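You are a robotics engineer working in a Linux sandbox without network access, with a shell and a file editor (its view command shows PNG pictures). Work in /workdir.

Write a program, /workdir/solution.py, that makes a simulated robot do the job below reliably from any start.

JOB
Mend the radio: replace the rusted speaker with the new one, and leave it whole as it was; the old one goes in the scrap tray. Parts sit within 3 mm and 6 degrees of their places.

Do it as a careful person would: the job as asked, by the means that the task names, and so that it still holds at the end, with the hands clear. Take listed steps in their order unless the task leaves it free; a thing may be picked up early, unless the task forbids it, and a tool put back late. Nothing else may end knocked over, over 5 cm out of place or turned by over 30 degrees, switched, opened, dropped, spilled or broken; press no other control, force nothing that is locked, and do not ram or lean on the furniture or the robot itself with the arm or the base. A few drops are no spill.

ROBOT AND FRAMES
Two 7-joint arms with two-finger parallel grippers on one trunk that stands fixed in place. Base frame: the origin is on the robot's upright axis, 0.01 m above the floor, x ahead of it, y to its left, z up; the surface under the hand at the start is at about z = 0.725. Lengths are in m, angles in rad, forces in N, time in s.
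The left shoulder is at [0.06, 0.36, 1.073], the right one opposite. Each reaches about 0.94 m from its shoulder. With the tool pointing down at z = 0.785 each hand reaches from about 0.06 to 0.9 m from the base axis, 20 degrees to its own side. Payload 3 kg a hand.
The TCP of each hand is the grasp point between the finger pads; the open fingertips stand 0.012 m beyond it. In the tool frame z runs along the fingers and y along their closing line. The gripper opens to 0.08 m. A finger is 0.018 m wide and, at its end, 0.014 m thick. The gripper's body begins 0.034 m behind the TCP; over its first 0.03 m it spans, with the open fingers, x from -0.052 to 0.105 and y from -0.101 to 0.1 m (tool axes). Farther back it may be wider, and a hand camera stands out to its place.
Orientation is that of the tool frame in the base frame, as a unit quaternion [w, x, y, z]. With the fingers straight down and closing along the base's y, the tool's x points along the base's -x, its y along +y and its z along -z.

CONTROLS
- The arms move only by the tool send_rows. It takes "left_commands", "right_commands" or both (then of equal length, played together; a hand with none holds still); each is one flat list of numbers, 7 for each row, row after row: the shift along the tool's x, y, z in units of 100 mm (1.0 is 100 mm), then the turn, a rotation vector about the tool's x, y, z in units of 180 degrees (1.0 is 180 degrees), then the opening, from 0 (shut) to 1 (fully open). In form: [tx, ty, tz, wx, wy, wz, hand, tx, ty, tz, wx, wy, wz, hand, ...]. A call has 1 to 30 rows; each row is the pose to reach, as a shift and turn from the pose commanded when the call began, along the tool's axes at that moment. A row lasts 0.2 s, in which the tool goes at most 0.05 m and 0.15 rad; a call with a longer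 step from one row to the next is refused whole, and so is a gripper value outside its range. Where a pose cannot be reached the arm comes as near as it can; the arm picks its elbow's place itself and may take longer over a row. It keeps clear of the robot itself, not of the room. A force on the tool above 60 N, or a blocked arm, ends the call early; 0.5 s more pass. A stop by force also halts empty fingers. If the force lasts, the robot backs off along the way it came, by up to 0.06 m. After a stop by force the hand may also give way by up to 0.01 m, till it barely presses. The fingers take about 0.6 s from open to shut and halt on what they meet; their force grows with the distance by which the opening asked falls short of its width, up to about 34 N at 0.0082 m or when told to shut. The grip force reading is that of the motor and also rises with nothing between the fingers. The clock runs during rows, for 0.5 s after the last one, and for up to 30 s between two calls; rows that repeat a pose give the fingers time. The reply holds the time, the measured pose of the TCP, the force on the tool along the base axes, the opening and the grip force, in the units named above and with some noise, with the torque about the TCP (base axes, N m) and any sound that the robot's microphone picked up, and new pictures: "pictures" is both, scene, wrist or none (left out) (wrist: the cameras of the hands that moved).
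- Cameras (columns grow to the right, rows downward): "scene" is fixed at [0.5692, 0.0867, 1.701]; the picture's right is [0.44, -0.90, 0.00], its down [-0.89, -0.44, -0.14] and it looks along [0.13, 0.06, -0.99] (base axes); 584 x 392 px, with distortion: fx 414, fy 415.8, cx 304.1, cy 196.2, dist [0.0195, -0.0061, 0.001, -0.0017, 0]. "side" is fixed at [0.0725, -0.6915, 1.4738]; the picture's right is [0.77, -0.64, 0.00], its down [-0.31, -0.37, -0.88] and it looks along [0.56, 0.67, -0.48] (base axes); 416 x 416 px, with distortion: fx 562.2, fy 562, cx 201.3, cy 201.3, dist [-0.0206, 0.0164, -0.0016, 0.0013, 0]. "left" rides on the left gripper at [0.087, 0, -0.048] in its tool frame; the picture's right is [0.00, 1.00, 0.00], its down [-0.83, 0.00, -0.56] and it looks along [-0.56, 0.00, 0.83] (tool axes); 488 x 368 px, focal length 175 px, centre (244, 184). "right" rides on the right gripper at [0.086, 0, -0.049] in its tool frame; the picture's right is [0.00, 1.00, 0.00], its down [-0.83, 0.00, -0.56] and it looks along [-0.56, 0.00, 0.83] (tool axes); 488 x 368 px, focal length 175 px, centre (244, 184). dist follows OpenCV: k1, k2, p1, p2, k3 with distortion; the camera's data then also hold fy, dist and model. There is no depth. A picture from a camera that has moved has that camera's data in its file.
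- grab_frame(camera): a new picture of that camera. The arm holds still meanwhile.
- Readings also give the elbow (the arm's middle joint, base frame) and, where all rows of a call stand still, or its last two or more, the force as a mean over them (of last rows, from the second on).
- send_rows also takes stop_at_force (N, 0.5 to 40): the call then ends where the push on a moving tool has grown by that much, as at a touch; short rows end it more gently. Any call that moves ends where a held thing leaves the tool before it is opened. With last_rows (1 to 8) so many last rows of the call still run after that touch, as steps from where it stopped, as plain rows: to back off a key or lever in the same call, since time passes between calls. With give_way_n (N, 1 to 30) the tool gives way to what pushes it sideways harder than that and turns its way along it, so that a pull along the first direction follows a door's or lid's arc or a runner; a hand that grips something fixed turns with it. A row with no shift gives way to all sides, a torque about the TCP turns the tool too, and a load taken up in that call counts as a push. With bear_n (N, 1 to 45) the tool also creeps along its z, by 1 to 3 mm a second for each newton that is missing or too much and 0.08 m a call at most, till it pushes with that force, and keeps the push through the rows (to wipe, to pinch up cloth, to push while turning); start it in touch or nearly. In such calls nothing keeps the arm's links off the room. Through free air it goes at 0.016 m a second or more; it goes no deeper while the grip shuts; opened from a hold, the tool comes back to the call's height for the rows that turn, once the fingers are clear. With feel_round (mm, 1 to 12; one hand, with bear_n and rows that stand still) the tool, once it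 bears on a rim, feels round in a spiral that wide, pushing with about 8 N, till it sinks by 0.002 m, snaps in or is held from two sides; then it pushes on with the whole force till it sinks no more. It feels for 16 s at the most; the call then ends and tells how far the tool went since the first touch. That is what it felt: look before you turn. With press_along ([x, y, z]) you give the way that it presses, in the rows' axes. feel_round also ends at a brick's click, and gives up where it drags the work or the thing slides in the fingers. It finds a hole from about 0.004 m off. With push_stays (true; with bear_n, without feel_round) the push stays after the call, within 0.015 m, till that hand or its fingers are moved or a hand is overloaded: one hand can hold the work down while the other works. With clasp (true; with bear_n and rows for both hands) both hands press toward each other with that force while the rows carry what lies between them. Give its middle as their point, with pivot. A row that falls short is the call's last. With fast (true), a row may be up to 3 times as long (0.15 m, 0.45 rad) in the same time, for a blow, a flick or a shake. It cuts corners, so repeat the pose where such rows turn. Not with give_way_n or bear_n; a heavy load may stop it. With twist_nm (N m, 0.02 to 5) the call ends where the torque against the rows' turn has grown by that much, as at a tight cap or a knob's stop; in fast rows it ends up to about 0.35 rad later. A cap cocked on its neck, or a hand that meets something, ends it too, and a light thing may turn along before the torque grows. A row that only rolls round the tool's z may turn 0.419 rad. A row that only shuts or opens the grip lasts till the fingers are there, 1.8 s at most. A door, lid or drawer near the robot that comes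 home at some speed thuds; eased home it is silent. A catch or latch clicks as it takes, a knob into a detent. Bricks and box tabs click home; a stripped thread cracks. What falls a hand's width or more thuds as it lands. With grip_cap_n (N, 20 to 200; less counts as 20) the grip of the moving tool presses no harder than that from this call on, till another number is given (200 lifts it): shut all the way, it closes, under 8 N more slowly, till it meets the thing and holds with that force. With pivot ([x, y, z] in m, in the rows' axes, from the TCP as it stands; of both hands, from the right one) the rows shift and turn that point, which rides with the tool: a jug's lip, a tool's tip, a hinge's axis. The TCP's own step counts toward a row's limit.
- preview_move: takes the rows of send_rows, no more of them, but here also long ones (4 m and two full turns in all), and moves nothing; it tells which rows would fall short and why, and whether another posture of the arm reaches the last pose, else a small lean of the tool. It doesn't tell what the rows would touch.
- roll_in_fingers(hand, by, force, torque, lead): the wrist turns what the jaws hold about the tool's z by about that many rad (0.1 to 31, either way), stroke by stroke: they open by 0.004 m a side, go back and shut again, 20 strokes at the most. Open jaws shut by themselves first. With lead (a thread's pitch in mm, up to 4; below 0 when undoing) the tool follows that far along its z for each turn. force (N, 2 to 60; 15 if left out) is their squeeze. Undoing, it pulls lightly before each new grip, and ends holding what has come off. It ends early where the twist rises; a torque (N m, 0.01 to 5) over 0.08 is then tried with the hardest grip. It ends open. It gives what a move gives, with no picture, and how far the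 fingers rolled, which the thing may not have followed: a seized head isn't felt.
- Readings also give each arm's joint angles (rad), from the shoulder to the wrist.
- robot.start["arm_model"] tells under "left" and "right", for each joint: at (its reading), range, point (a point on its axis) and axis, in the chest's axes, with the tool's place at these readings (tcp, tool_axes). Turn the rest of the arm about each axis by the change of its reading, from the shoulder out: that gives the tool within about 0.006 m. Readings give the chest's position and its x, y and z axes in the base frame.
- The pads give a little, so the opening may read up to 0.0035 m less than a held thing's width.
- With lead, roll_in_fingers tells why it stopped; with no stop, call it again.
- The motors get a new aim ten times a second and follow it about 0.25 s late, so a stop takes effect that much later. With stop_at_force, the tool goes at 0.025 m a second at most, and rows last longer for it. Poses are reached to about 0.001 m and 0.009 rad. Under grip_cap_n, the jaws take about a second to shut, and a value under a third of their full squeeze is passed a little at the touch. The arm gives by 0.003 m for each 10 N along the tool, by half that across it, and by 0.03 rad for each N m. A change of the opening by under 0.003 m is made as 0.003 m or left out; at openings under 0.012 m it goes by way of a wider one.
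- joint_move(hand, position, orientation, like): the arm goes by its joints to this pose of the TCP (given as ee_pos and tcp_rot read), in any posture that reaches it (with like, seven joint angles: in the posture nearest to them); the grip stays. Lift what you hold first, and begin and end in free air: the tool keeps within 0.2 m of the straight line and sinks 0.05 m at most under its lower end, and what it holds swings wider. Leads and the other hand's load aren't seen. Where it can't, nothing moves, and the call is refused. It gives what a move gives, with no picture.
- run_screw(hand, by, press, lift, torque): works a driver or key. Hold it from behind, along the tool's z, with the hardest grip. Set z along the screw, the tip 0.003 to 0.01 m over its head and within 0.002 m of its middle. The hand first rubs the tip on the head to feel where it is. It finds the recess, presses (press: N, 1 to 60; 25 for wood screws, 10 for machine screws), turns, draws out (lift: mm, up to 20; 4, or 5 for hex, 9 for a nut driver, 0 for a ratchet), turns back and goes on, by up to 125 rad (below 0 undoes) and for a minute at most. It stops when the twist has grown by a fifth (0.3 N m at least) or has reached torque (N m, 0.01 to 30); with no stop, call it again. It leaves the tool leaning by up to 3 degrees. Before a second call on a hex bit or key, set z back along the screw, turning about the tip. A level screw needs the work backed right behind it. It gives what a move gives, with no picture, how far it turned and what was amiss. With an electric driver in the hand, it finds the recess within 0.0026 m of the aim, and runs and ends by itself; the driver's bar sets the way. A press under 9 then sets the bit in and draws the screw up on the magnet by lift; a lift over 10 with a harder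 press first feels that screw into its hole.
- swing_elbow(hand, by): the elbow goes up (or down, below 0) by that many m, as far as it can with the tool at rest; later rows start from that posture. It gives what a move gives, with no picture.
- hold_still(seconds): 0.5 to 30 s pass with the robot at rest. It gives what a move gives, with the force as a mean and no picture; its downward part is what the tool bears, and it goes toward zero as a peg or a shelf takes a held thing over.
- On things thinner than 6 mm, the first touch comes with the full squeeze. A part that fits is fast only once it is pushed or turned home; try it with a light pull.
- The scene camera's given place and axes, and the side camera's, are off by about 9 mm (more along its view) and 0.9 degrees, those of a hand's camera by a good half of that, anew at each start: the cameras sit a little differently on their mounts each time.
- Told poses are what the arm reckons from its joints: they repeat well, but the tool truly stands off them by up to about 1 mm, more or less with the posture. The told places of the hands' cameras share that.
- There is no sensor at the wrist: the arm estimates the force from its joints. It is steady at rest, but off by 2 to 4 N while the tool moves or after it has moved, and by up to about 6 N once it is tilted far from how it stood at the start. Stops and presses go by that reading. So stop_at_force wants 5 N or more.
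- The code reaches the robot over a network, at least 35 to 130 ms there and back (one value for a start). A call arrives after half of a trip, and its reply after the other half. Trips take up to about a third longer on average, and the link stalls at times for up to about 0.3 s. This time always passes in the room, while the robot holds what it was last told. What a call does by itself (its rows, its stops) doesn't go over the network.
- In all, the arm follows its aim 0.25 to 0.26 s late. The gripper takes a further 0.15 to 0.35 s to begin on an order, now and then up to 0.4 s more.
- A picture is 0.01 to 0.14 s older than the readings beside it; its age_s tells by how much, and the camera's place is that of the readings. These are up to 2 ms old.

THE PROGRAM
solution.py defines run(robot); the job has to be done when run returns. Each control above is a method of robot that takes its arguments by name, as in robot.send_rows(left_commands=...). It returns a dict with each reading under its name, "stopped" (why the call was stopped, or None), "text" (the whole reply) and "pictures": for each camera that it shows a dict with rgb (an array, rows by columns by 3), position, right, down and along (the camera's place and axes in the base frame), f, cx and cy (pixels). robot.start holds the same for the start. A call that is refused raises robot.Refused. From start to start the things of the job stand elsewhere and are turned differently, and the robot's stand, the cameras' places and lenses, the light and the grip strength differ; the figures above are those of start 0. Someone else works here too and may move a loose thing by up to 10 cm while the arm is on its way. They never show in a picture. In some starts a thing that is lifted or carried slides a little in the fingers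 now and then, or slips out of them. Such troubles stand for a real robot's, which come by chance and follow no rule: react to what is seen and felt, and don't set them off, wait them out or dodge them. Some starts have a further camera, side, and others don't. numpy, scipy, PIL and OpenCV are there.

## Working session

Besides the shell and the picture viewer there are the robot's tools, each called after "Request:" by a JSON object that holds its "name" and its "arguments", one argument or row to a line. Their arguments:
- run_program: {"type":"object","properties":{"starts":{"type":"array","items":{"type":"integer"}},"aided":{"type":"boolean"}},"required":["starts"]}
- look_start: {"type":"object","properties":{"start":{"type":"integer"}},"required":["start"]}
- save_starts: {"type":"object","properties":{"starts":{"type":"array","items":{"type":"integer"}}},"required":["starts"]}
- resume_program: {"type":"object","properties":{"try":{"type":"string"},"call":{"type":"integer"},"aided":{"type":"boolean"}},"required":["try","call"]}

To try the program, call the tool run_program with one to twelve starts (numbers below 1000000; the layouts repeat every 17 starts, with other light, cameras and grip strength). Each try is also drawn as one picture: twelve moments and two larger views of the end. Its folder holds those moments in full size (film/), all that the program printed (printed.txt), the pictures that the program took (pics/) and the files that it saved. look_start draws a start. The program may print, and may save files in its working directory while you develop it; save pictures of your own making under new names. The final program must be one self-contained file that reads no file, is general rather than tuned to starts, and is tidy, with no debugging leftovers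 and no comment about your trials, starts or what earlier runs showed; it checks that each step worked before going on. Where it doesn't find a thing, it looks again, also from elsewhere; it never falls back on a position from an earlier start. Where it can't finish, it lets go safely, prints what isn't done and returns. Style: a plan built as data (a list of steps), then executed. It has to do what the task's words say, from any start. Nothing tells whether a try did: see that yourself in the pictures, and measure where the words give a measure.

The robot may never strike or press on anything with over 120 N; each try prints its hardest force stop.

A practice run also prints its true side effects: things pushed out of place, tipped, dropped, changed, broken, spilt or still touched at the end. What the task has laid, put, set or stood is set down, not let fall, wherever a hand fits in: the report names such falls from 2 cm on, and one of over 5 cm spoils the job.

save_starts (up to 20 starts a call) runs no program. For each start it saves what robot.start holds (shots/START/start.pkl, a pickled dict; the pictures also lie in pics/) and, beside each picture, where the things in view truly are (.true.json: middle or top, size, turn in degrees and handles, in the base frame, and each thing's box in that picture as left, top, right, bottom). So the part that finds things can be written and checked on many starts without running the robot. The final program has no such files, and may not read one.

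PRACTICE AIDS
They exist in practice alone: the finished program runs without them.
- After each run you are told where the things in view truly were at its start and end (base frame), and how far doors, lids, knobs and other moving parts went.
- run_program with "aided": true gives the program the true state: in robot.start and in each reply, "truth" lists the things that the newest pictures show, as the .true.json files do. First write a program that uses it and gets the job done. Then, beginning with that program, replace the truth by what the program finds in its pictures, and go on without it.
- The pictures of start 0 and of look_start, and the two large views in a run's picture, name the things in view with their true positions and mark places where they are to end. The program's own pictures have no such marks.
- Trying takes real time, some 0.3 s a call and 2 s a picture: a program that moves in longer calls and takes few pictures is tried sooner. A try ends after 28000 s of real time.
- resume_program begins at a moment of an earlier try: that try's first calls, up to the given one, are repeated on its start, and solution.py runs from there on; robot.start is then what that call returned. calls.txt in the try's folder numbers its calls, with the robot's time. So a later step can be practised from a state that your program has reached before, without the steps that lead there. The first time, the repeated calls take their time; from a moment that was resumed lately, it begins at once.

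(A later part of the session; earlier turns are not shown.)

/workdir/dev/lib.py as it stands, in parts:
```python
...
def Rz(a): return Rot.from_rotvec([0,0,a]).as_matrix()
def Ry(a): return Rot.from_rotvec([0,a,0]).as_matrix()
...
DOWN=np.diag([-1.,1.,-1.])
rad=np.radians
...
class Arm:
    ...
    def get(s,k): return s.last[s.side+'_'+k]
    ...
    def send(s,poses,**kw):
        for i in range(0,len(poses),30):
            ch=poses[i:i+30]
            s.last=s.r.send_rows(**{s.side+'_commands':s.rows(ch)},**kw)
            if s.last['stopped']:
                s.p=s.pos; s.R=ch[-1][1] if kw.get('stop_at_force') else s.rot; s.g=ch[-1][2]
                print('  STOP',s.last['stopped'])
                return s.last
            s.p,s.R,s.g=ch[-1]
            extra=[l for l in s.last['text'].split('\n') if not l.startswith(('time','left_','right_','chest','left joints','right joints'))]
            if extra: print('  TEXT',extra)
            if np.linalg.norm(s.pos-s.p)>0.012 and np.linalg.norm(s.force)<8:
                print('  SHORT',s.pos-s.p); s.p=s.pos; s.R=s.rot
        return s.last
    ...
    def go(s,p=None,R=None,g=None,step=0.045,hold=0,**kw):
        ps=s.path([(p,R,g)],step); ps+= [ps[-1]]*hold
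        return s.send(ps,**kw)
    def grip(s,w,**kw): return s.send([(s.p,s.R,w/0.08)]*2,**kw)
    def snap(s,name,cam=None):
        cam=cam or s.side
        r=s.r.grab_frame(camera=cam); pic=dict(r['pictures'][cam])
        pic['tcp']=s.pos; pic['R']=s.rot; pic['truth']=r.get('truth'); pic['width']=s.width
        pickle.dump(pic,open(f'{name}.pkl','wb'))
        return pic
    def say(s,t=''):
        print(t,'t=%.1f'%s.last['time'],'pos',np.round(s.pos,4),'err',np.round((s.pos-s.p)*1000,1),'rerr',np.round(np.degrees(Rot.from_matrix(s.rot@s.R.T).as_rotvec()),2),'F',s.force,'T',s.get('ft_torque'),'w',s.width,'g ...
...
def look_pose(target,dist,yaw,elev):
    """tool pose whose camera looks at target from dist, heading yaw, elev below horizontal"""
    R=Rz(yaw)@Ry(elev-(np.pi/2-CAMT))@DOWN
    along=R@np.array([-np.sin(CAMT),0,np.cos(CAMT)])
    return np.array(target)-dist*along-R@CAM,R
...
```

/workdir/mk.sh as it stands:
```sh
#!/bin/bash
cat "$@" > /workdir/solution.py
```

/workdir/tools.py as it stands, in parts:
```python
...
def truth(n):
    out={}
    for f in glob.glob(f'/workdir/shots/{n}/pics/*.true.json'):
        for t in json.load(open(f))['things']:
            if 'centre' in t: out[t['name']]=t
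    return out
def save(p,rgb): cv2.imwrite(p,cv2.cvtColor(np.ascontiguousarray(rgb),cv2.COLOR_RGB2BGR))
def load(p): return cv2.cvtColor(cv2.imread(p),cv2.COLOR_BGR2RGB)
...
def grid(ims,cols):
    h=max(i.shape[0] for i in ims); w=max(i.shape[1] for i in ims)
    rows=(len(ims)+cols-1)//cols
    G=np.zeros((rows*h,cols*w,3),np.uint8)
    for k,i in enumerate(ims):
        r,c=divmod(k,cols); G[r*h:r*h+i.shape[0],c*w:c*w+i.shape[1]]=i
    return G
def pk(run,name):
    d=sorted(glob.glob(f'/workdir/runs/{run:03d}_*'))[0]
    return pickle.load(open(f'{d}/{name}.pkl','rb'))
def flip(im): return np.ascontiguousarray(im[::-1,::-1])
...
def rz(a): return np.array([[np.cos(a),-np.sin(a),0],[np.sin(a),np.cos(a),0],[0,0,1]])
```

View /workdir/tmp/a.png

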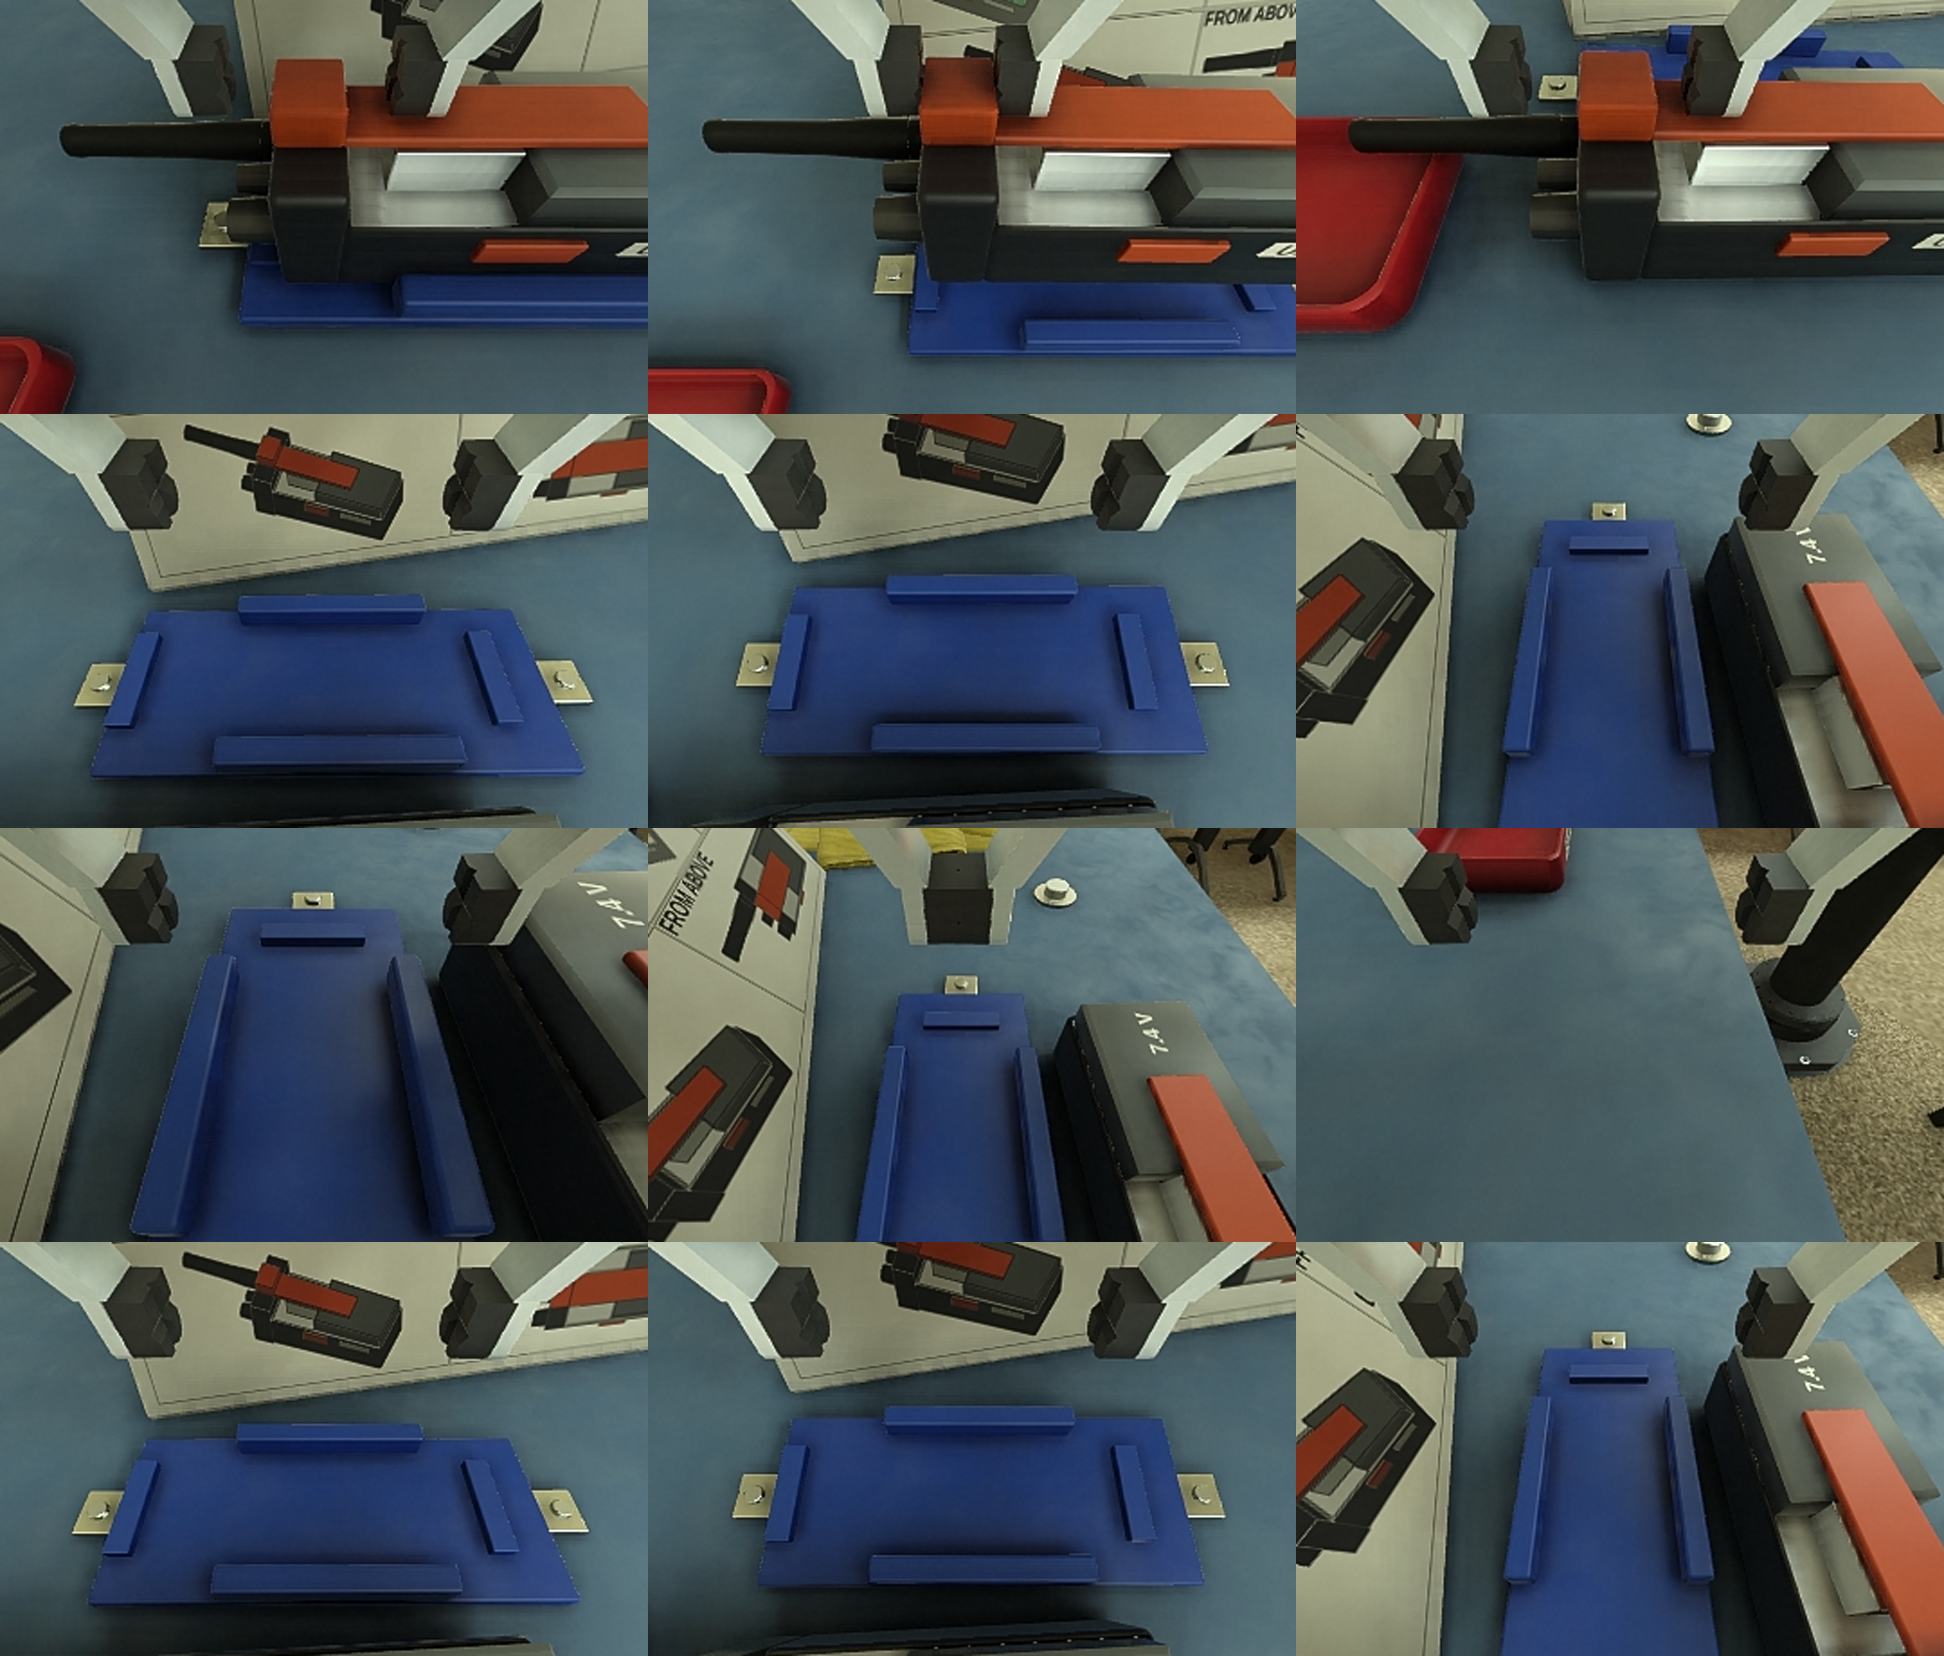

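```bash
cd /workdir; sed -i "s/'right joints'))\]/'right joints','stops so far'))]/" dev/lib.py; python3 -c "
from tools import *
for n in range(17):
    t=truth(n); c=np.array(t['radio chassis']['centre']); c[2]=t['new speaker']['foot_top_z'][0]; F=rz(np.radians(t['radio chassis']['yaw']+90))
    print(n,[round(float(np.linalg.norm(c+F@p-[.06,-.36,1.073])),3) for p in ([-.03,-.07,.045],[-.02,0,.06],[-.02,.08,.06])])
"
cat > dev/e3.py <<'E'
O=np.array([0.784,0.223,0.733]); YAW=rad(-2.6); F=Rz(YAW)
def W(x,y,z): return O+F@np.array([x,y,z])
def TR(yaw=0,lean=0): return Rz(YAW+rad(yaw))@Ry(-rad(lean))@DOWN
def tr(pic,skip=('log book','scrap tray','radio service leaflet')):
    for t in pic['truth']:
        if t['name'] not in skip and 'centre' in t:
            print('     ',t['name'],np.round(F.T@(t['centre']-O)*1000,1).tolist(),t.get('size'),t.get('yaw'),t.get('tilt'),np.round((np.array(t['foot_top_z'])-O[2])*1000))
def views(L,name,y=0.01,z=0.04):
    for k,(d,yw,el) in enumerate([(0.14,-90,60),(0.15,0,88),(0.14,0,56)]):
        p,R=look_pose(W(0,y,z),d,YAW+rad(yw),rad(el)); L.go(p,R,1,hold=1); pic=L.snap(f'{name}{k}')
    tr(pic)
def pull(L,Rr,n=12,d=0.001):
    for k in range(n):
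        L.go(L.p+[0,0,d]); print('   pull',k,'dz %.1f'%((L.pos-L.p)[2]*1000),'FL',L.force,'FR',L.last['right_wrist_force'],'w',L.width)
def park(L,name,xy,z,opening):
    L.go(W(*xy,0.12)); L.go(W(*xy,z+0.015),hold=1); L.snap(name+'_held')
    L.go(W(*xy,z-0.004),step=0.002,stop_at_force=6); L.say('set')
    L.grip(opening); L.go(W(*xy,0.06),hold=1); L.snap(name+'_parked'); L.go(W(*xy,0.13))
SHIFT=np.array([-0.15,-0.08,0])
E
cat > dev/e3a.py <<'E'
def run(robot):
    global O
    L=Arm(robot,'left'); Rr=Arm(robot,'right')
    Rr.go([0.5,-0.3,1.05])
    L.go(W(0,0.045,0.11),TR(-90),1,hold=1); L.go(W(0,0.045,0.041),stop_at_force=8); L.say('down'); L.snap('h_pre')
    L.grip(0); L.say('grip')
    L.go(W(0,0.045,0.066),step=0.01); L.say('up'); tr(L.snap('h_up'))
    L.go(W(*(SHIFT+[0,0.045,0.066])),step=0.02); L.go(W(*(SHIFT+[0,0.045,0.028])),step=0.003,stop_at_force=10); L.say('set')
    L.grip(0.08); O=O+F@SHIFT
    L.go(W(0,0.08,0.12)); tr(L.snap('h_set'))
    L.go(W(0,0.08,0.12),TR(-90,10),0.045/0.08)
    Rr.go(W(0,-0.01,0.12),TR(90,25),0.033/0.08,hold=1); Rr.say('R above')
    Rr.go(W(0,-0.01,0.065),step=0.003,stop_at_force=8); Rr.say('R down'); Rr.snap('r_press')
    L.go(W(0,0.08,0.076),stop_at_force=8); L.say('L down'); L.grip(0); L.say('grip'); L.snap('s1','side'); L.snap('c_grip')
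    pull(L,Rr,16)
    tr(L.snap('c_up'))
E
./mk.sh dev/lib.py dev/e3.py dev/e3a.py
```

```text
0 [0.863, 0.908, 0.962]
1 [0.892, 0.936, 0.989]
2 [0.871, 0.917, 0.971]
3 [0.877, 0.922, 0.974]
4 [0.894, 0.941, 0.994]
5 [0.91, 0.957, 1.01]
6 [0.941, 0.986, 1.038]
7 [0.922, 0.967, 1.018]
8 [0.877, 0.924, 0.978]
9 [0.889, 0.935, 0.989]
10 [0.916, 0.962, 1.015]
11 [0.942, 0.986, 1.037]
12 [0.906, 0.951, 1.002]
13 [0.912, 0.957, 1.01]
14 [0.907, 0.953, 1.005]
15 [0.893, 0.938, 0.99]
16 [0.923, 0.968, 1.019]
```

Request:
{"name": "run_program", "arguments": {
  "starts": [5],
  "aided": true
}}

```text
start 5: the program crashed; ended at 11 s after 7 calls; force stops 0; side effects: mend case was pushed out of place; mend case is still touched; picture: runs/005_start5/film.png
truly, at the start (base frame, m): new speaker middle [0.68, -0.02, 0.74], turned -125.0 degrees; radio chassis middle [0.784, 0.223, 0.783], turned -93.0 degrees; flat battery pack middle [0.783, 0.198, 0.785], turned -93.0 degrees; belt clip middle [0.785, 0.258, 0.799], turned -93.0 degrees; scrap tray top [0.693, 0.447, 0.737], turned -93.0 degrees; scrap tray middle [0.693, 0.447, 0.744], turned -93.0 degrees; radio housing middle [0.785, 0.276, 0.771], turned -93.0 degrees; log book middle [0.588, -0.259, 0.742], turned -89.0 degrees
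truly, at the end (base frame, m): new speaker middle [0.68, -0.02, 0.74], turned -125.0 degrees; radio chassis middle [0.785, 0.223, 0.808], turned -93.0 degrees; flat battery pack middle [0.783, 0.198, 0.81], turned -93.0 degrees; belt clip middle [0.786, 0.259, 0.824], turned -93.0 degrees; scrap tray top [0.693, 0.447, 0.737], turned -93.0 degrees; radio housing middle [0.786, 0.276, 0.796], turned -93.0 degrees; scrap tray middle [0.693, 0.447, 0.744], turned -93.0 degrees; radio service leaflet middle [0.976, 0.146, 0.861], turned -81.0 degrees; log book middle [0.588, -0.259, 0.742], turned -89.0 degrees; yellow t-shirt middle [0.771, -0.396, 0.738], its own corners (two of the hem, then the upper outer ends) [[0.994, -0.127, 0.735], [0.972, -0.624, 0.735], [0.631, -0.758, 0.736], [0.932, -0.106, 0.736]], the middle of its top edge [0.901, -0.49, 0.739], 61% lying open
down t=8.5 pos [0.786  0.268  0.7744] err [-0.   0.   0.4] rerr [0.08 0.08 0.17] F [ 0.3 -0.9  1.2] T [0.06, 0.1, -0.03] w 0.0799 gf 0.1
grip t=10.0 pos [0.7859 0.268  0.7741] err [-0.1  0.   0.1] rerr [0.08 0.08 0.17] F [ 1.3 -0.9  1.1] T [0.08, 0.17, 0.0] w 0.0639 gf 23.0
up t=11.2 pos [0.7862 0.2681 0.7992] err [0.2 0.1 0.2] rerr [-0.   -0.    0.17] F [ 0.4 -0.8 -5.5] T [0.23, 0.19, -0.01] w 0.0639 gf 22.8
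      new speaker [-92.9, -247.5, 7.0] [0.041, 0.041, 0.013] -125.0 0 [ 0. 13.]
      radio chassis [1.0, 0.0, 75.0] [0.137, 0.058, 0.02] -93.0 0 [65. 85.]
      flat battery pack [0.1, -25.0, 77.0] [0.087, 0.057, 0.017] -93.0 0 [68. 86.]
      belt clip [0.4, 36.1, 92.0] [0.112, 0.026, 0.012] -93.0 0 [85. 98.]
      radio housing [-0.4, 53.0, 63.0] [0.25, 0.067, 0.059] -93.0 0 [33. 93.]
Traceback (most recent call last):
  File "solution.py", line 105, in run
    L.go(W(0,0.045,0.066),step=0.01); L.say('up'); tr(L.snap('h_up'))
                                                   ~~^^^^^^^^^^^^^^^^
  File "solution.py", line 86, in tr
    print('     ',t['name'],np.round(F.T@(t['centre']-O)*1000,1).tolist(),t.get('size'),t.get('yaw'),t.get('tilt'),np.round((np.array(t['foot_top_z'])-O[2])*1000))
                                                                                                                                      ~^^^^^^^^^^^^^^
KeyError: 'foot_top_z'
```

```bash
cd /workdir; head -c 4200 runs/005*/printed.txt; tail -1 runs/005*/calls.txt; python3 -c "
from tools import *
save('tmp/a.png',grid([flip(pk(5,k)['rgb']) for k in 'h_pre h_up r_press c_grip c_up'.split()]+[pk(5,'s1')['rgb']],3))"
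```

```text
down t=8.5 pos [0.786  0.268  0.7744] err [-0.   0.   0.4] rerr [0.08 0.08 0.17] F [ 0.3 -0.9  1.2] T [0.06, 0.1, -0.03] w 0.0799 gf 0.1
grip t=10.0 pos [0.7859 0.268  0.7741] err [-0.1  0.   0.1] rerr [0.08 0.08 0.17] F [ 1.3 -0.9  1.1] T [0.08, 0.17, 0.0] w 0.0639 gf 23.0
up t=11.2 pos [0.7862 0.2681 0.7992] err [0.2 0.1 0.2] rerr [-0.   -0.    0.17] F [ 0.4 -0.8 -5.5] T [0.23, 0.19, -0.01] w 0.0639 gf 22.8
      new speaker [-92.9, -247.5, 7.0] [0.041, 0.041, 0.013] -125.0 0 [ 0. 13.]
      radio chassis [1.0, 0.0, 75.0] [0.137, 0.058, 0.02] -93.0 0 [65. 85.]
      flat battery pack [0.1, -25.0, 77.0] [0.087, 0.057, 0.017] -93.0 0 [68. 86.]
      belt clip [0.4, 36.1, 92.0] [0.112, 0.026, 0.012] -93.0 0 [85. 98.]
      radio housing [-0.4, 53.0, 63.0] [0.25, 0.067, 0.059] -93.0 0 [33. 93.]
Traceback (most recent call last):
  File "solution.py", line 105, in run
    L.go(W(0,0.045,0.066),step=0.01); L.say('up'); tr(L.snap('h_up'))
                                                   ~~^^^^^^^^^^^^^^^^
  File "solution.py", line 86, in tr
    print('     ',t['name'],np.round(F.T@(t['centre']-O)*1000,1).tolist(),t.get('size'),t.get('yaw'),t.get('tilt'),np.round((np.array(t['foot_top_z'])-O[2])*1000))
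                                                                                                                                      ~^^^^^^^^^^^^^^
KeyError: 'foot_top_z'
7 11.3 s grab_frameTraceback (most recent call last):
  File "<string>", line 3, in <module>
    save('tmp/a.png',grid([flip(pk(5,k)['rgb']) for k in 'h_pre h_up r_press c_grip c_up'.split()]+[pk(5,'s1')['rgb']],3))
                                ~~^^^^^
  File "/workdir/tools.py", line 21, in pk
    return pickle.load(open(f'{d}/{name}.pkl','rb'))
                       ~~~~^^^^^^^^^^^^^^^^^^^^^^^^
FileNotFoundError: [Errno 2] No such file or directory: '/workdir/runs/005_start5/r_press.pkl'
```

View /workdir/tmp/a.png

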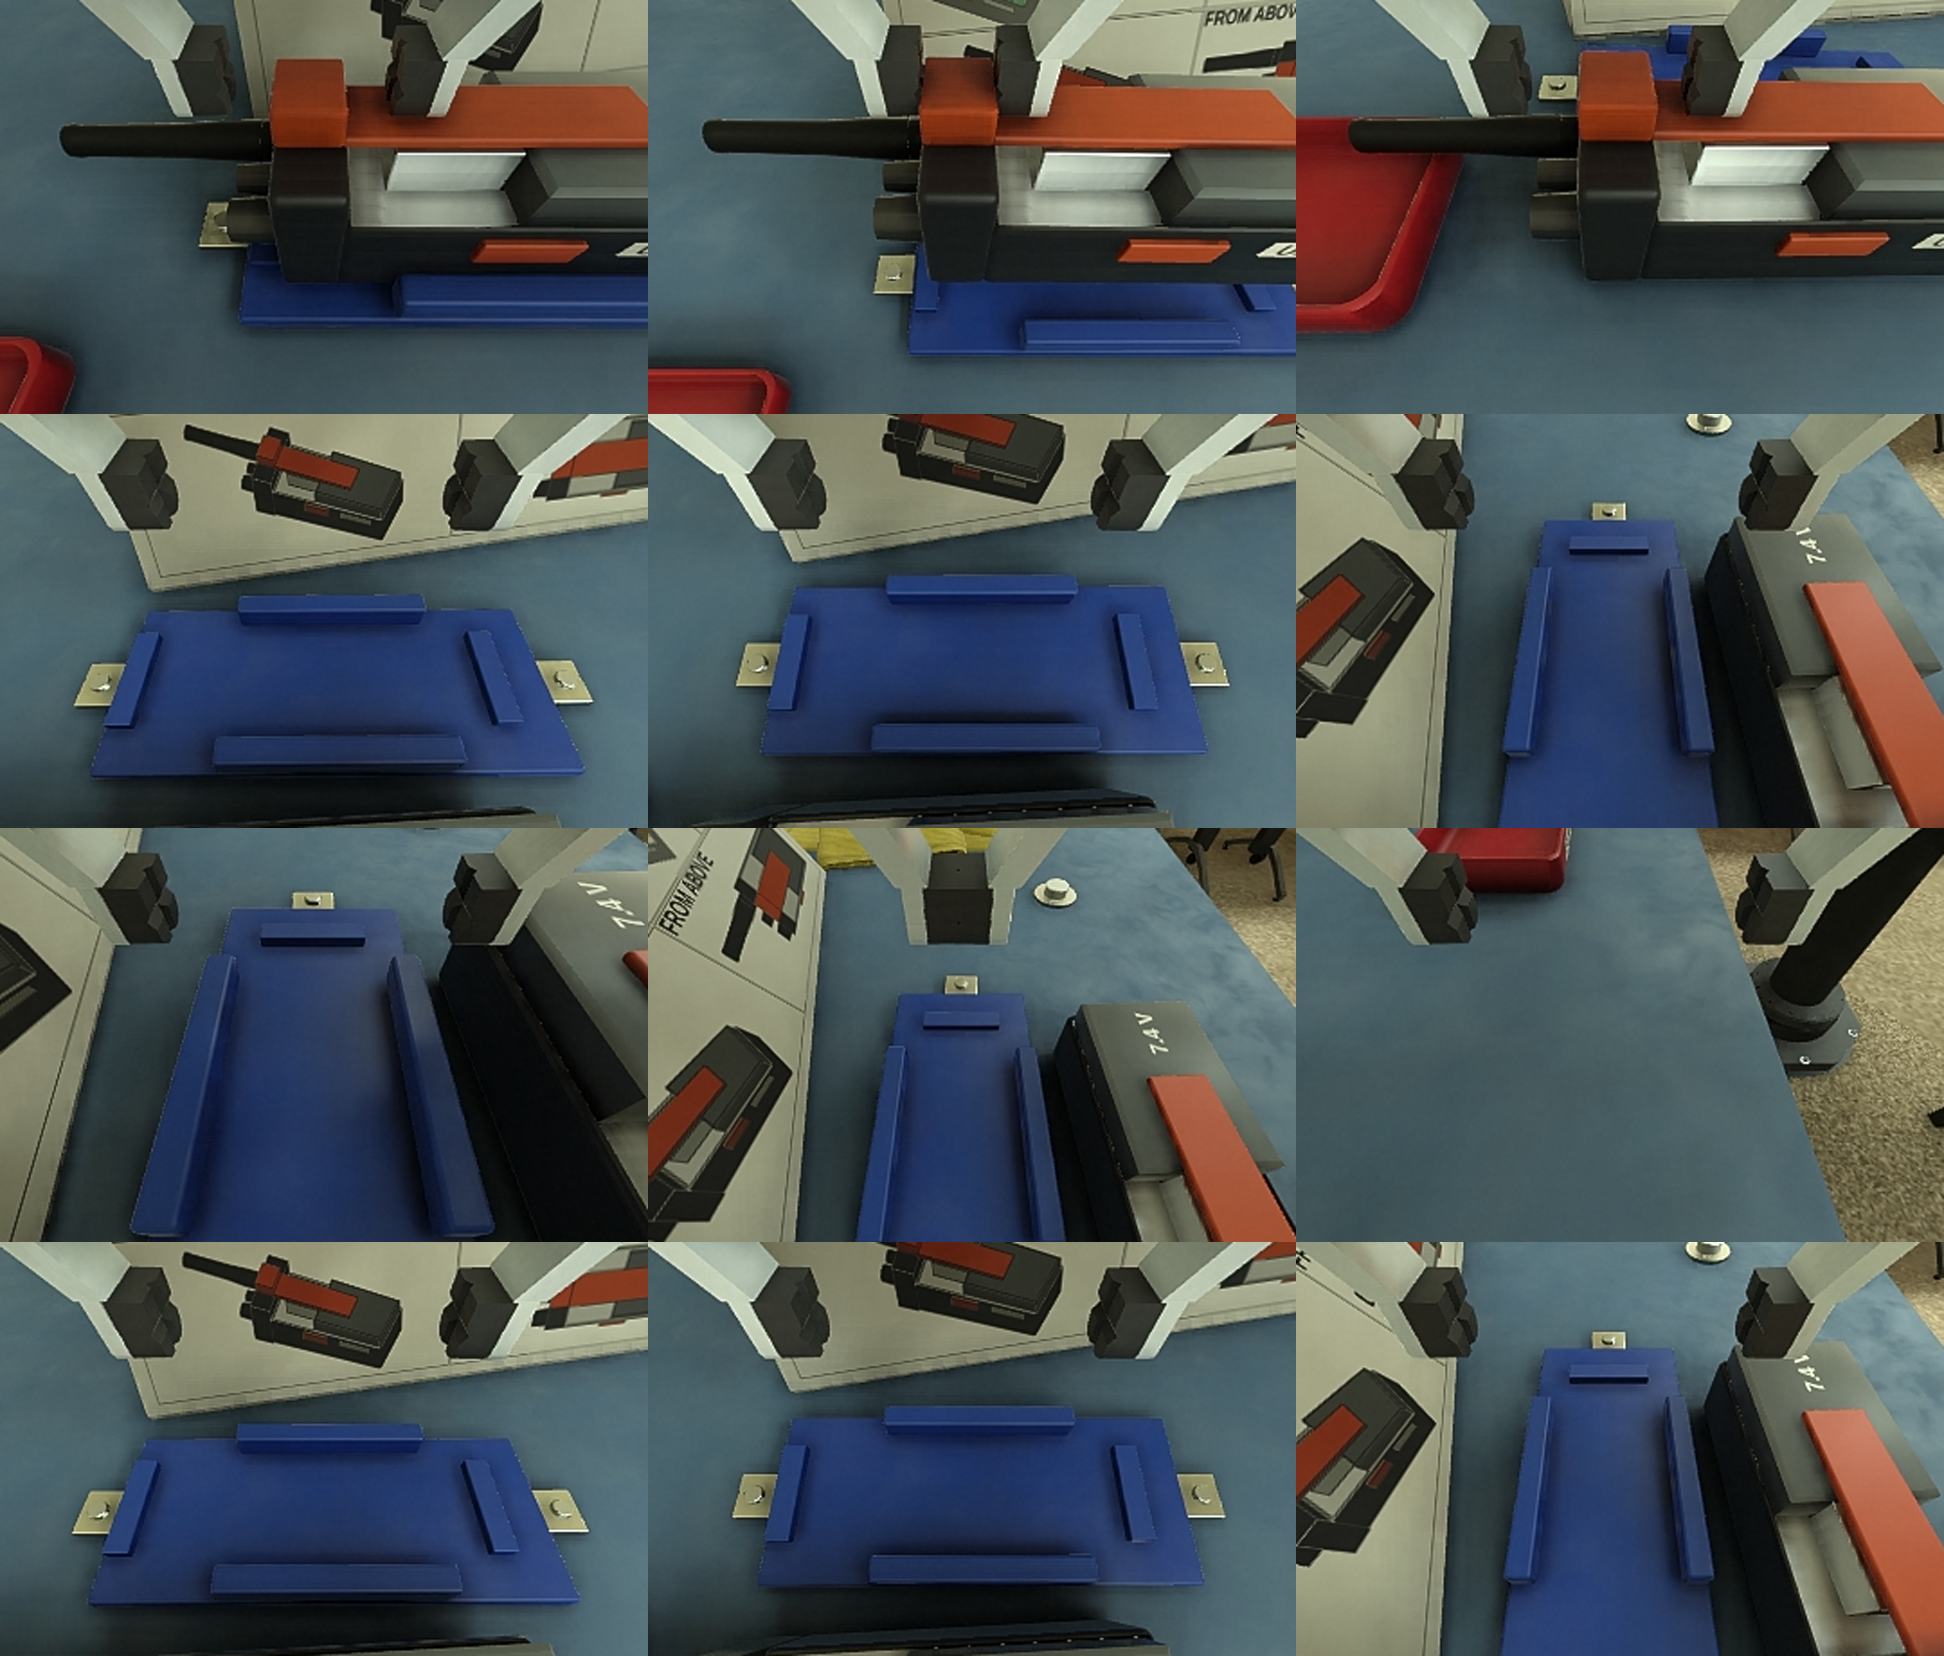

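```bash
cd /workdir; sed -i "s/and 'centre' in t:\$/and 'foot_top_z' in t:/" dev/e3.py; ./mk.sh dev/lib.py dev/e3.py dev/e3a.py; rm tmp/*.png
```

```text
(no output)
```

Request:
{"name": "run_program", "arguments": {
  "starts": [5],
  "aided": true
}}

```text
start 5: the program ran to its end; ended at 46 s after 37 calls; force stops 0; side effects: mend case was pushed out of place; mend battery is still touched; mend clip is still touched; picture: runs/006_start5/film.png
truly, at the start (base frame, m): new speaker middle [0.68, -0.02, 0.74], turned -125.0 degrees; radio chassis middle [0.784, 0.223, 0.783], turned -93.0 degrees; flat battery pack middle [0.783, 0.198, 0.785], turned -93.0 degrees; belt clip middle [0.785, 0.258, 0.799], turned -93.0 degrees; scrap tray top [0.693, 0.447, 0.737], turned -93.0 degrees; scrap tray middle [0.693, 0.447, 0.744], turned -93.0 degrees; radio housing middle [0.785, 0.276, 0.771], turned -93.0 degrees; log book middle [0.588, -0.259, 0.742], turned -89.0 degrees
truly, at the end (base frame, m): new speaker middle [0.68, -0.02, 0.74], turned -125.0 degrees; radio chassis middle [0.632, 0.151, 0.781], turned -92.0 degrees; flat battery pack middle [0.631, 0.126, 0.78], turned -92.0 degrees; belt clip middle [0.633, 0.184, 0.801], turned -92.0 degrees; scrap tray top [0.693, 0.447, 0.737], turned -93.0 degrees; radio housing middle [0.632, 0.205, 0.774], turned -92.0 degrees; scrap tray middle [0.693, 0.447, 0.744], turned -93.0 degrees; radio service leaflet middle [0.976, 0.146, 0.861], turned -81.0 degrees; log book middle [0.588, -0.259, 0.742], turned -89.0 degrees
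 -2.6] T [0.06, -0.05, 0.13] w 0.0639 gf 22.1
      new speaker [57.1, -167.5, 7.0] [0.041, 0.041, 0.013] -125.0 0 [ 0. 13.]
      radio chassis [1.5, -0.8, 42.0] [0.137, 0.058, 0.02] -93.0 0 [32. 51.]
      flat battery pack [1.6, -24.8, 43.0] [0.087, 0.057, 0.017] -93.0 0 [35. 52.]
      belt clip [1.9, 35.2, 58.0] [0.112, 0.026, 0.012] -93.0 0 [52. 64.]
      radio housing [0.1, 52.2, 30.0] [0.25, 0.067, 0.059] -93.0 0 [ 0. 59.]
R above t=24.4 pos [0.6298 0.1392 0.8517] err [-0.3 -0.7 -1.3] rerr [-0.09 -0.13 -0.17] F [1.3 0.2 0.3] T [-0.15, -0.05, 0.11] w 0.0333 gf 0.0
R down t=28.8 pos [0.6304 0.1395 0.7999] err [ 0.3 -0.4  1.9] rerr [-0.02 -0.21 -0.18] F [-0.1 -0.7  6.2] T [-0.17, 0.13, 0.24] w 0.0337 gf 0.5
L down t=31.3 pos [0.6335 0.2295 0.8084] err [-0.7 -0.3 -0.6] rerr [ 0.17 -0.15  0.01] F [ 0.1 -0.6  1. ] T [-0.06, -0.04, 0.0] w 0.0449 gf 0.0
grip t=33.1 pos [0.6335 0.2298 0.8087] err [-0.7 -0.  -0.3] rerr [ 0.17 -0.15  0.01] F [ 0.2 -0.6  0.7] T [0.0, -0.12, 0.06] w 0.0252 gf 22.9
   pull 0 dz -1.3 FL [ 0.7 -0.7 -1.8] FR [-0.5, -0.7, 5.9] w 0.0252
   pull 1 dz -2.0 FL [ 0.7 -0.9 -4. ] FR [-0.7, -0.9, 6.2] w 0.0252
   pull 2 dz -1.5 FL [ 0.8 -0.8 -4.8] FR [-0.4, -0.8, 6.4] w 0.0252
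   pull 3 dz -2.2 FL [ 0.8 -0.4 -5.3] FR [-0.6, -1.1, 7.1] w 0.0252
   pull 4 dz -1.7 FL [ 0.9 -1.1 -5.7] FR [-0.9, -1.3, 7.5] w 0.0252
   pull 5 dz -1.7 FL [ 1.3 -1.  -6.1] FR [-0.9, -1.4, 7.9] w 0.0252
   pull 6 dz -2.6 FL [ 1.1 -0.9 -6.2] FR [-1.0, -1.5, 8.3] w 0.0252
   pull 7 dz -2.6 FL [ 1.4 -1.3 -6.3] FR [-1.2, -1.6, 9.3] w 0.0252
   pull 8 dz -2.1 FL [ 1.6 -0.6 -6.2] FR [-1.1, -1.2, 9.7] w 0.0252
   pull 9 dz -2.3 FL [ 1.4 -0.9 -6.9] FR [-1.4, -1.7, 10.0] w 0.0252
   pull 10 dz -2.5 FL [ 2.2 -2.1 -7.5] FR [-1.8, -1.5, 10.2] w 0.0252
   pull 11 dz -2.8 FL [ 1.8 -1.5 -7.5] FR [-1.8, -1.8, 10.8] w 0.0252
   pull 12 dz -2.1 FL [ 1.9 -1.3 -8. ] FR [-1.5, -2.1, 11.8] w 0.0252
   pull 13 dz -2.6 FL [ 2.2 -2.1 -8.3] FR [-1.3, -1.6, 12.2] w 0.0252
   pull 14 dz -2.9 FL [ 1.  -2.  -7.9] FR [-0.4, -1.0, 11.5] w 0.0252
   pull 15 dz -2.2 FL [ 0.9 -1.7 -9.1] FR [-0.7, -1.0, 13.2] w 0.0252
      new speaker [57.1, -167.5, 7.0] [0.041, 0.041, 0.013] -125.0 0 [ 0. 13.]
      radio chassis [1.4, 1.2, 48.0] [0.137, 0.058, 0.02] -92.0 5 [32. 64.]
      flat battery pack [1.6, -23.8, 47.0] [0.087, 0.057, 0.017] -92.0 5 [35. 60.]
      belt clip [0.9, 34.2, 68.0] [0.112, 0.026, 0.012] -92.0 5 [57. 79.]
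      radio housing [-1.0, 55.1, 41.0] [0.25, 0.067, 0.059] -92.0 5 [ 0. 82.]
```

```bash
cd /workdir; sed -n 10,22p runs/006*/calls.txt; cat > dev/e3b.py <<'E'
def run(robot):
    global O
    L=Arm(robot,'left'); Rr=Arm(robot,'right'); O=O+F@SHIFT
    Rr.go(W(0,0.005,0.075),TR(90,20),0.033/0.08,hold=1); Rr.say('R above')
    Rr.go(W(0,0.005,0.060),step=0.003,stop_at_force=8); Rr.say('R down')
    Rr.send([(Rr.p,Rr.R,Rr.g)]*5,bear_n=35,push_stays=True,press_along=list(Rr.R.T@[0,0,-1.]))
    Rr.say('R press'); Rr.snap('r_press')
    L.go(W(0,0.08,0.070),stop_at_force=8); L.say('L down'); L.grip(0); L.say('grip'); L.snap('s1','side'); L.snap('c_grip')
    pull(L,Rr,16)
    tr(L.snap('c_up'))
E
./mk.sh dev/lib.py dev/e3.py dev/e3b.py
```

```text
10 18.5 s send_rows
11 19.7 s send_rows
12 19.8 s grab_frame
13 21.3 s send_rows
14 24.4 s send_rows
15 28.8 s send_rows
16 28.9 s grab_frame
17 31.3 s send_rows
18 33.1 s send_rows
19 33.2 s grab_frame
20 33.3 s grab_frame
21 34.1 s send_rows
22 34.9 s send_rows
```

Request:
{"name": "resume_program", "arguments": {
  "try": "006_start5",
  "call": 14,
  "aided": true
}}

```text
start 5: the program ran to its end; ended at 48 s after 25 calls; force stops 0; side effects: mend case was pushed out of place; mend battery is still touched; picture: runs/007_start5/film.png
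truly, at the start (base frame, m): new speaker middle [0.68, -0.02, 0.74], turned -125.0 degrees; radio chassis middle [0.784, 0.223, 0.783], turned -93.0 degrees; flat battery pack middle [0.783, 0.198, 0.785], turned -93.0 degrees; belt clip middle [0.785, 0.258, 0.799], turned -93.0 degrees; scrap tray top [0.693, 0.447, 0.737], turned -93.0 degrees; scrap tray middle [0.693, 0.447, 0.744], turned -93.0 degrees; radio housing middle [0.785, 0.276, 0.771], turned -93.0 degrees; log book middle [0.588, -0.259, 0.742], turned -89.0 degrees
truly, at the end (base frame, m): new speaker middle [0.68, -0.02, 0.74], turned -125.0 degrees; radio chassis middle [0.634, 0.151, 0.775], turned -93.0 degrees; flat battery pack middle [0.633, 0.126, 0.776], turned -93.0 degrees; belt clip middle [0.636, 0.187, 0.791], turned -93.0 degrees; scrap tray top [0.693, 0.447, 0.737], turned -93.0 degrees; radio housing middle [0.635, 0.204, 0.763], turned -93.0 degrees; scrap tray middle [0.693, 0.447, 0.744], turned -93.0 degrees; radio service leaflet middle [0.976, 0.146, 0.861], turned -81.0 degrees; log book middle [0.588, -0.259, 0.742], turned -89.0 degrees
e t=25.6 pos [0.6305 0.1558 0.8083] err [-0.3  0.9  0.3] rerr [-0.13  0.06  0.39] F [0.4 0.  0.7] T [-0.18, -0.09, 0.23] w 0.0333 gf 0.0
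  STOP stopped in row 6 (right hand): the force on the tool changed by as much as was asked; the commanded pose now lies on the row's line, as far along as the tool got
R down t=27.6 pos [0.6309 0.1555 0.7995] err [0. 0. 0.] rerr [-0.13  0.06  0.39] F [0.7 1.  1.7] T [-0.33, -0.05, 0.18] w 0.0333 gf 0.0
R press t=29.2 pos [0.632  0.1564 0.7992] err [ 1.1  0.9 -0.3] rerr [ 0.12 -0.01  0.29] F [-10.   -7.6  34.6] T [-0.5, 0.29, 0.2] w 0.0333 gf 0.0
  STOP stopped in row 2 (left hand): the force on the tool changed by as much as was asked (hand on the other arm); the commanded pose now lies on the row's line, as far along as the tool got
L down t=32.1 pos [0.6336 0.2291 0.8161] err [0. 0. 0.] rerr [-0.08 -0.08  0.01] F [-0.1 -0.4  0.1] T [0.21, -0.09, -0.03] w 0.0449 gf 0.1
grip t=34.8 pos [0.6338 0.2303 0.8149] err [ 0.2  1.2 -1.2] rerr [0. 0. 0.] F [-0.1 -1.4 -0.4] T [0.25, -0.11, 0.07] w 0.0 gf 18.4
   pull 0 dz 0.3 FL [-0.2 -0.9  0.1] FR [-7.2, -5.4, 33.9] w 0.0
   pull 1 dz -0.4 FL [ 0.3 -1.2  0.4] FR [-7.0, -5.4, 33.9] w 0.0
   pull 2 dz -0.6 FL [ 0.4 -0.9  0.2] FR [-6.6, -4.9, 33.5] w 0.0
   pull 3 dz -0.2 FL [ 0.9 -0.5 -0.6] FR [-5.9, -4.5, 33.1] w 0.0
   pull 4 dz -0.2 FL [ 1.  -0.9 -0.2] FR [-5.8, -4.5, 33.0] w 0.0
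   pull 5 dz -0.7 FL [ 0.9 -0.8 -0.4] FR [-5.8, -4.4, 33.3] w 0.0
   pull 6 dz -0.6 FL [ 0.5 -0.7  0.2] FR [-5.5, -4.3, 33.1] w 0.0
   pull 7 dz -0.8 FL [-0.2  0.2  0.1] FR [-5.1, -3.9, 33.0] w 0.0
   pull 8 dz -0.4 FL [ 0.  -0.4  0.1] FR [-5.1, -3.9, 33.1] w 0.0
   pull 9 dz -0.3 FL [ 0.  -0.8  0.4] FR [-5.0, -3.8, 33.0] w 0.0
   pull 10 dz -0.7 FL [ 0.3 -0.5  0.1] FR [-4.7, -3.7, 33.0] w 0.0
   pull 11 dz -0.1 FL [ 0.  -0.3  0.3] FR [-4.4, -3.2, 32.6] w 0.0
   pull 12 dz -0.6 FL [-0.6 -0.3  0.8] FR [-4.8, -3.8, 34.4] w 0.0
   pull 13 dz -0.4 FL [-0.5 -0.3  0.2] FR [-4.2, -3.2, 33.8] w 0.0
   pull 14 dz -0.6 FL [-0.5 -0.6  0.1] FR [-4.5, -3.5, 34.5] w 0.0
   pull 15 dz -0.1 FL [ 0.1 -0.6 -0.3] FR [-4.2, -3.1, 34.2] w 0.0
      new speaker [57.1, -167.5, 7.0] [0.041, 0.041, 0.013] -125.0 0 [ 0. 13.]
      radio chassis [3.4, 1.3, 42.0] [0.137, 0.058, 0.02] -93.0 0 [32. 51.]
      flat battery pack [3.6, -23.7, 43.0] [0.087, 0.057, 0.017] -93.0 0 [35. 52.]
      belt clip [3.8, 37.3, 58.0] [0.112, 0.026, 0.012] -93.0 0 [52. 64.]
      radio housing [2.0, 54.3, 30.0] [0.25, 0.067, 0.059] -93.0 0 [ 0. 59.]
```

```bash
cd /workdir; ls runs/007*/film; python3 -c "
from tools import *
a=load('runs/007_start5/film.png'); print(a.shape)
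save('tmp/a.png',a[int(a.shape[0]*0.55):])"
```

```text
00_0s.png
01_5s.png
02_5s.png
03_11s.png
04_17s.png
05_24s.png
06_24s.png
07_32s.png
08_37s.png
09_43s.png
10_43s.png
11_48s.png
(1000, 1280, 3)
```

View /workdir/tmp/a.png

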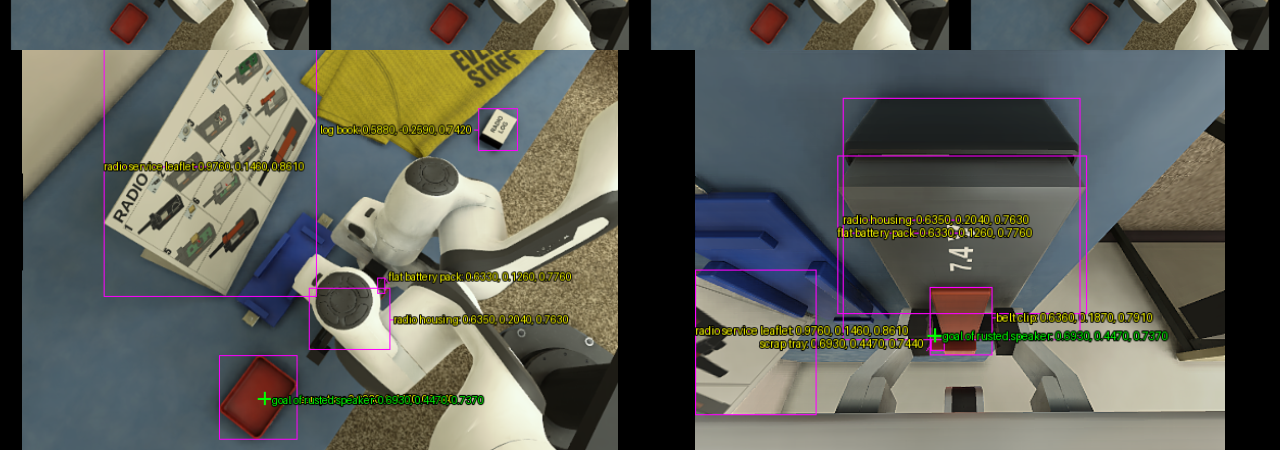

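```bash
cd /workdir; cat > dev/e3b.py <<'E'
def run(robot):
    global O
    L=Arm(robot,'left'); Rr=Arm(robot,'right'); O=O+F@SHIFT
    L.go(W(0.001,0.082,0.10),TR(-90,22))
    Rr.go(W(0.001,0.0,0.075),TR(90,25),0.033/0.08,hold=1); Rr.say('R above')
    Rr.go(W(0.001,0.0,0.060),step=0.003,stop_at_force=8); Rr.say('R down')
    Rr.send([(Rr.p,Rr.R,Rr.g)]*5,bear_n=35,push_stays=True,press_along=list(Rr.R.T@[0,0,-1.]))
    Rr.say('R press'); Rr.snap('r_press')
    L.go(W(0.002,0.082,0.069),stop_at_force=8); L.say('L down'); L.grip(0); L.say('grip'); L.snap('s1','side'); L.snap('c_grip')
    pull(L,Rr,16)
    tr(L.snap('c_up'))
E
./mk.sh dev/lib.py dev/e3.py dev/e3b.py
```

```text
(no output)
```

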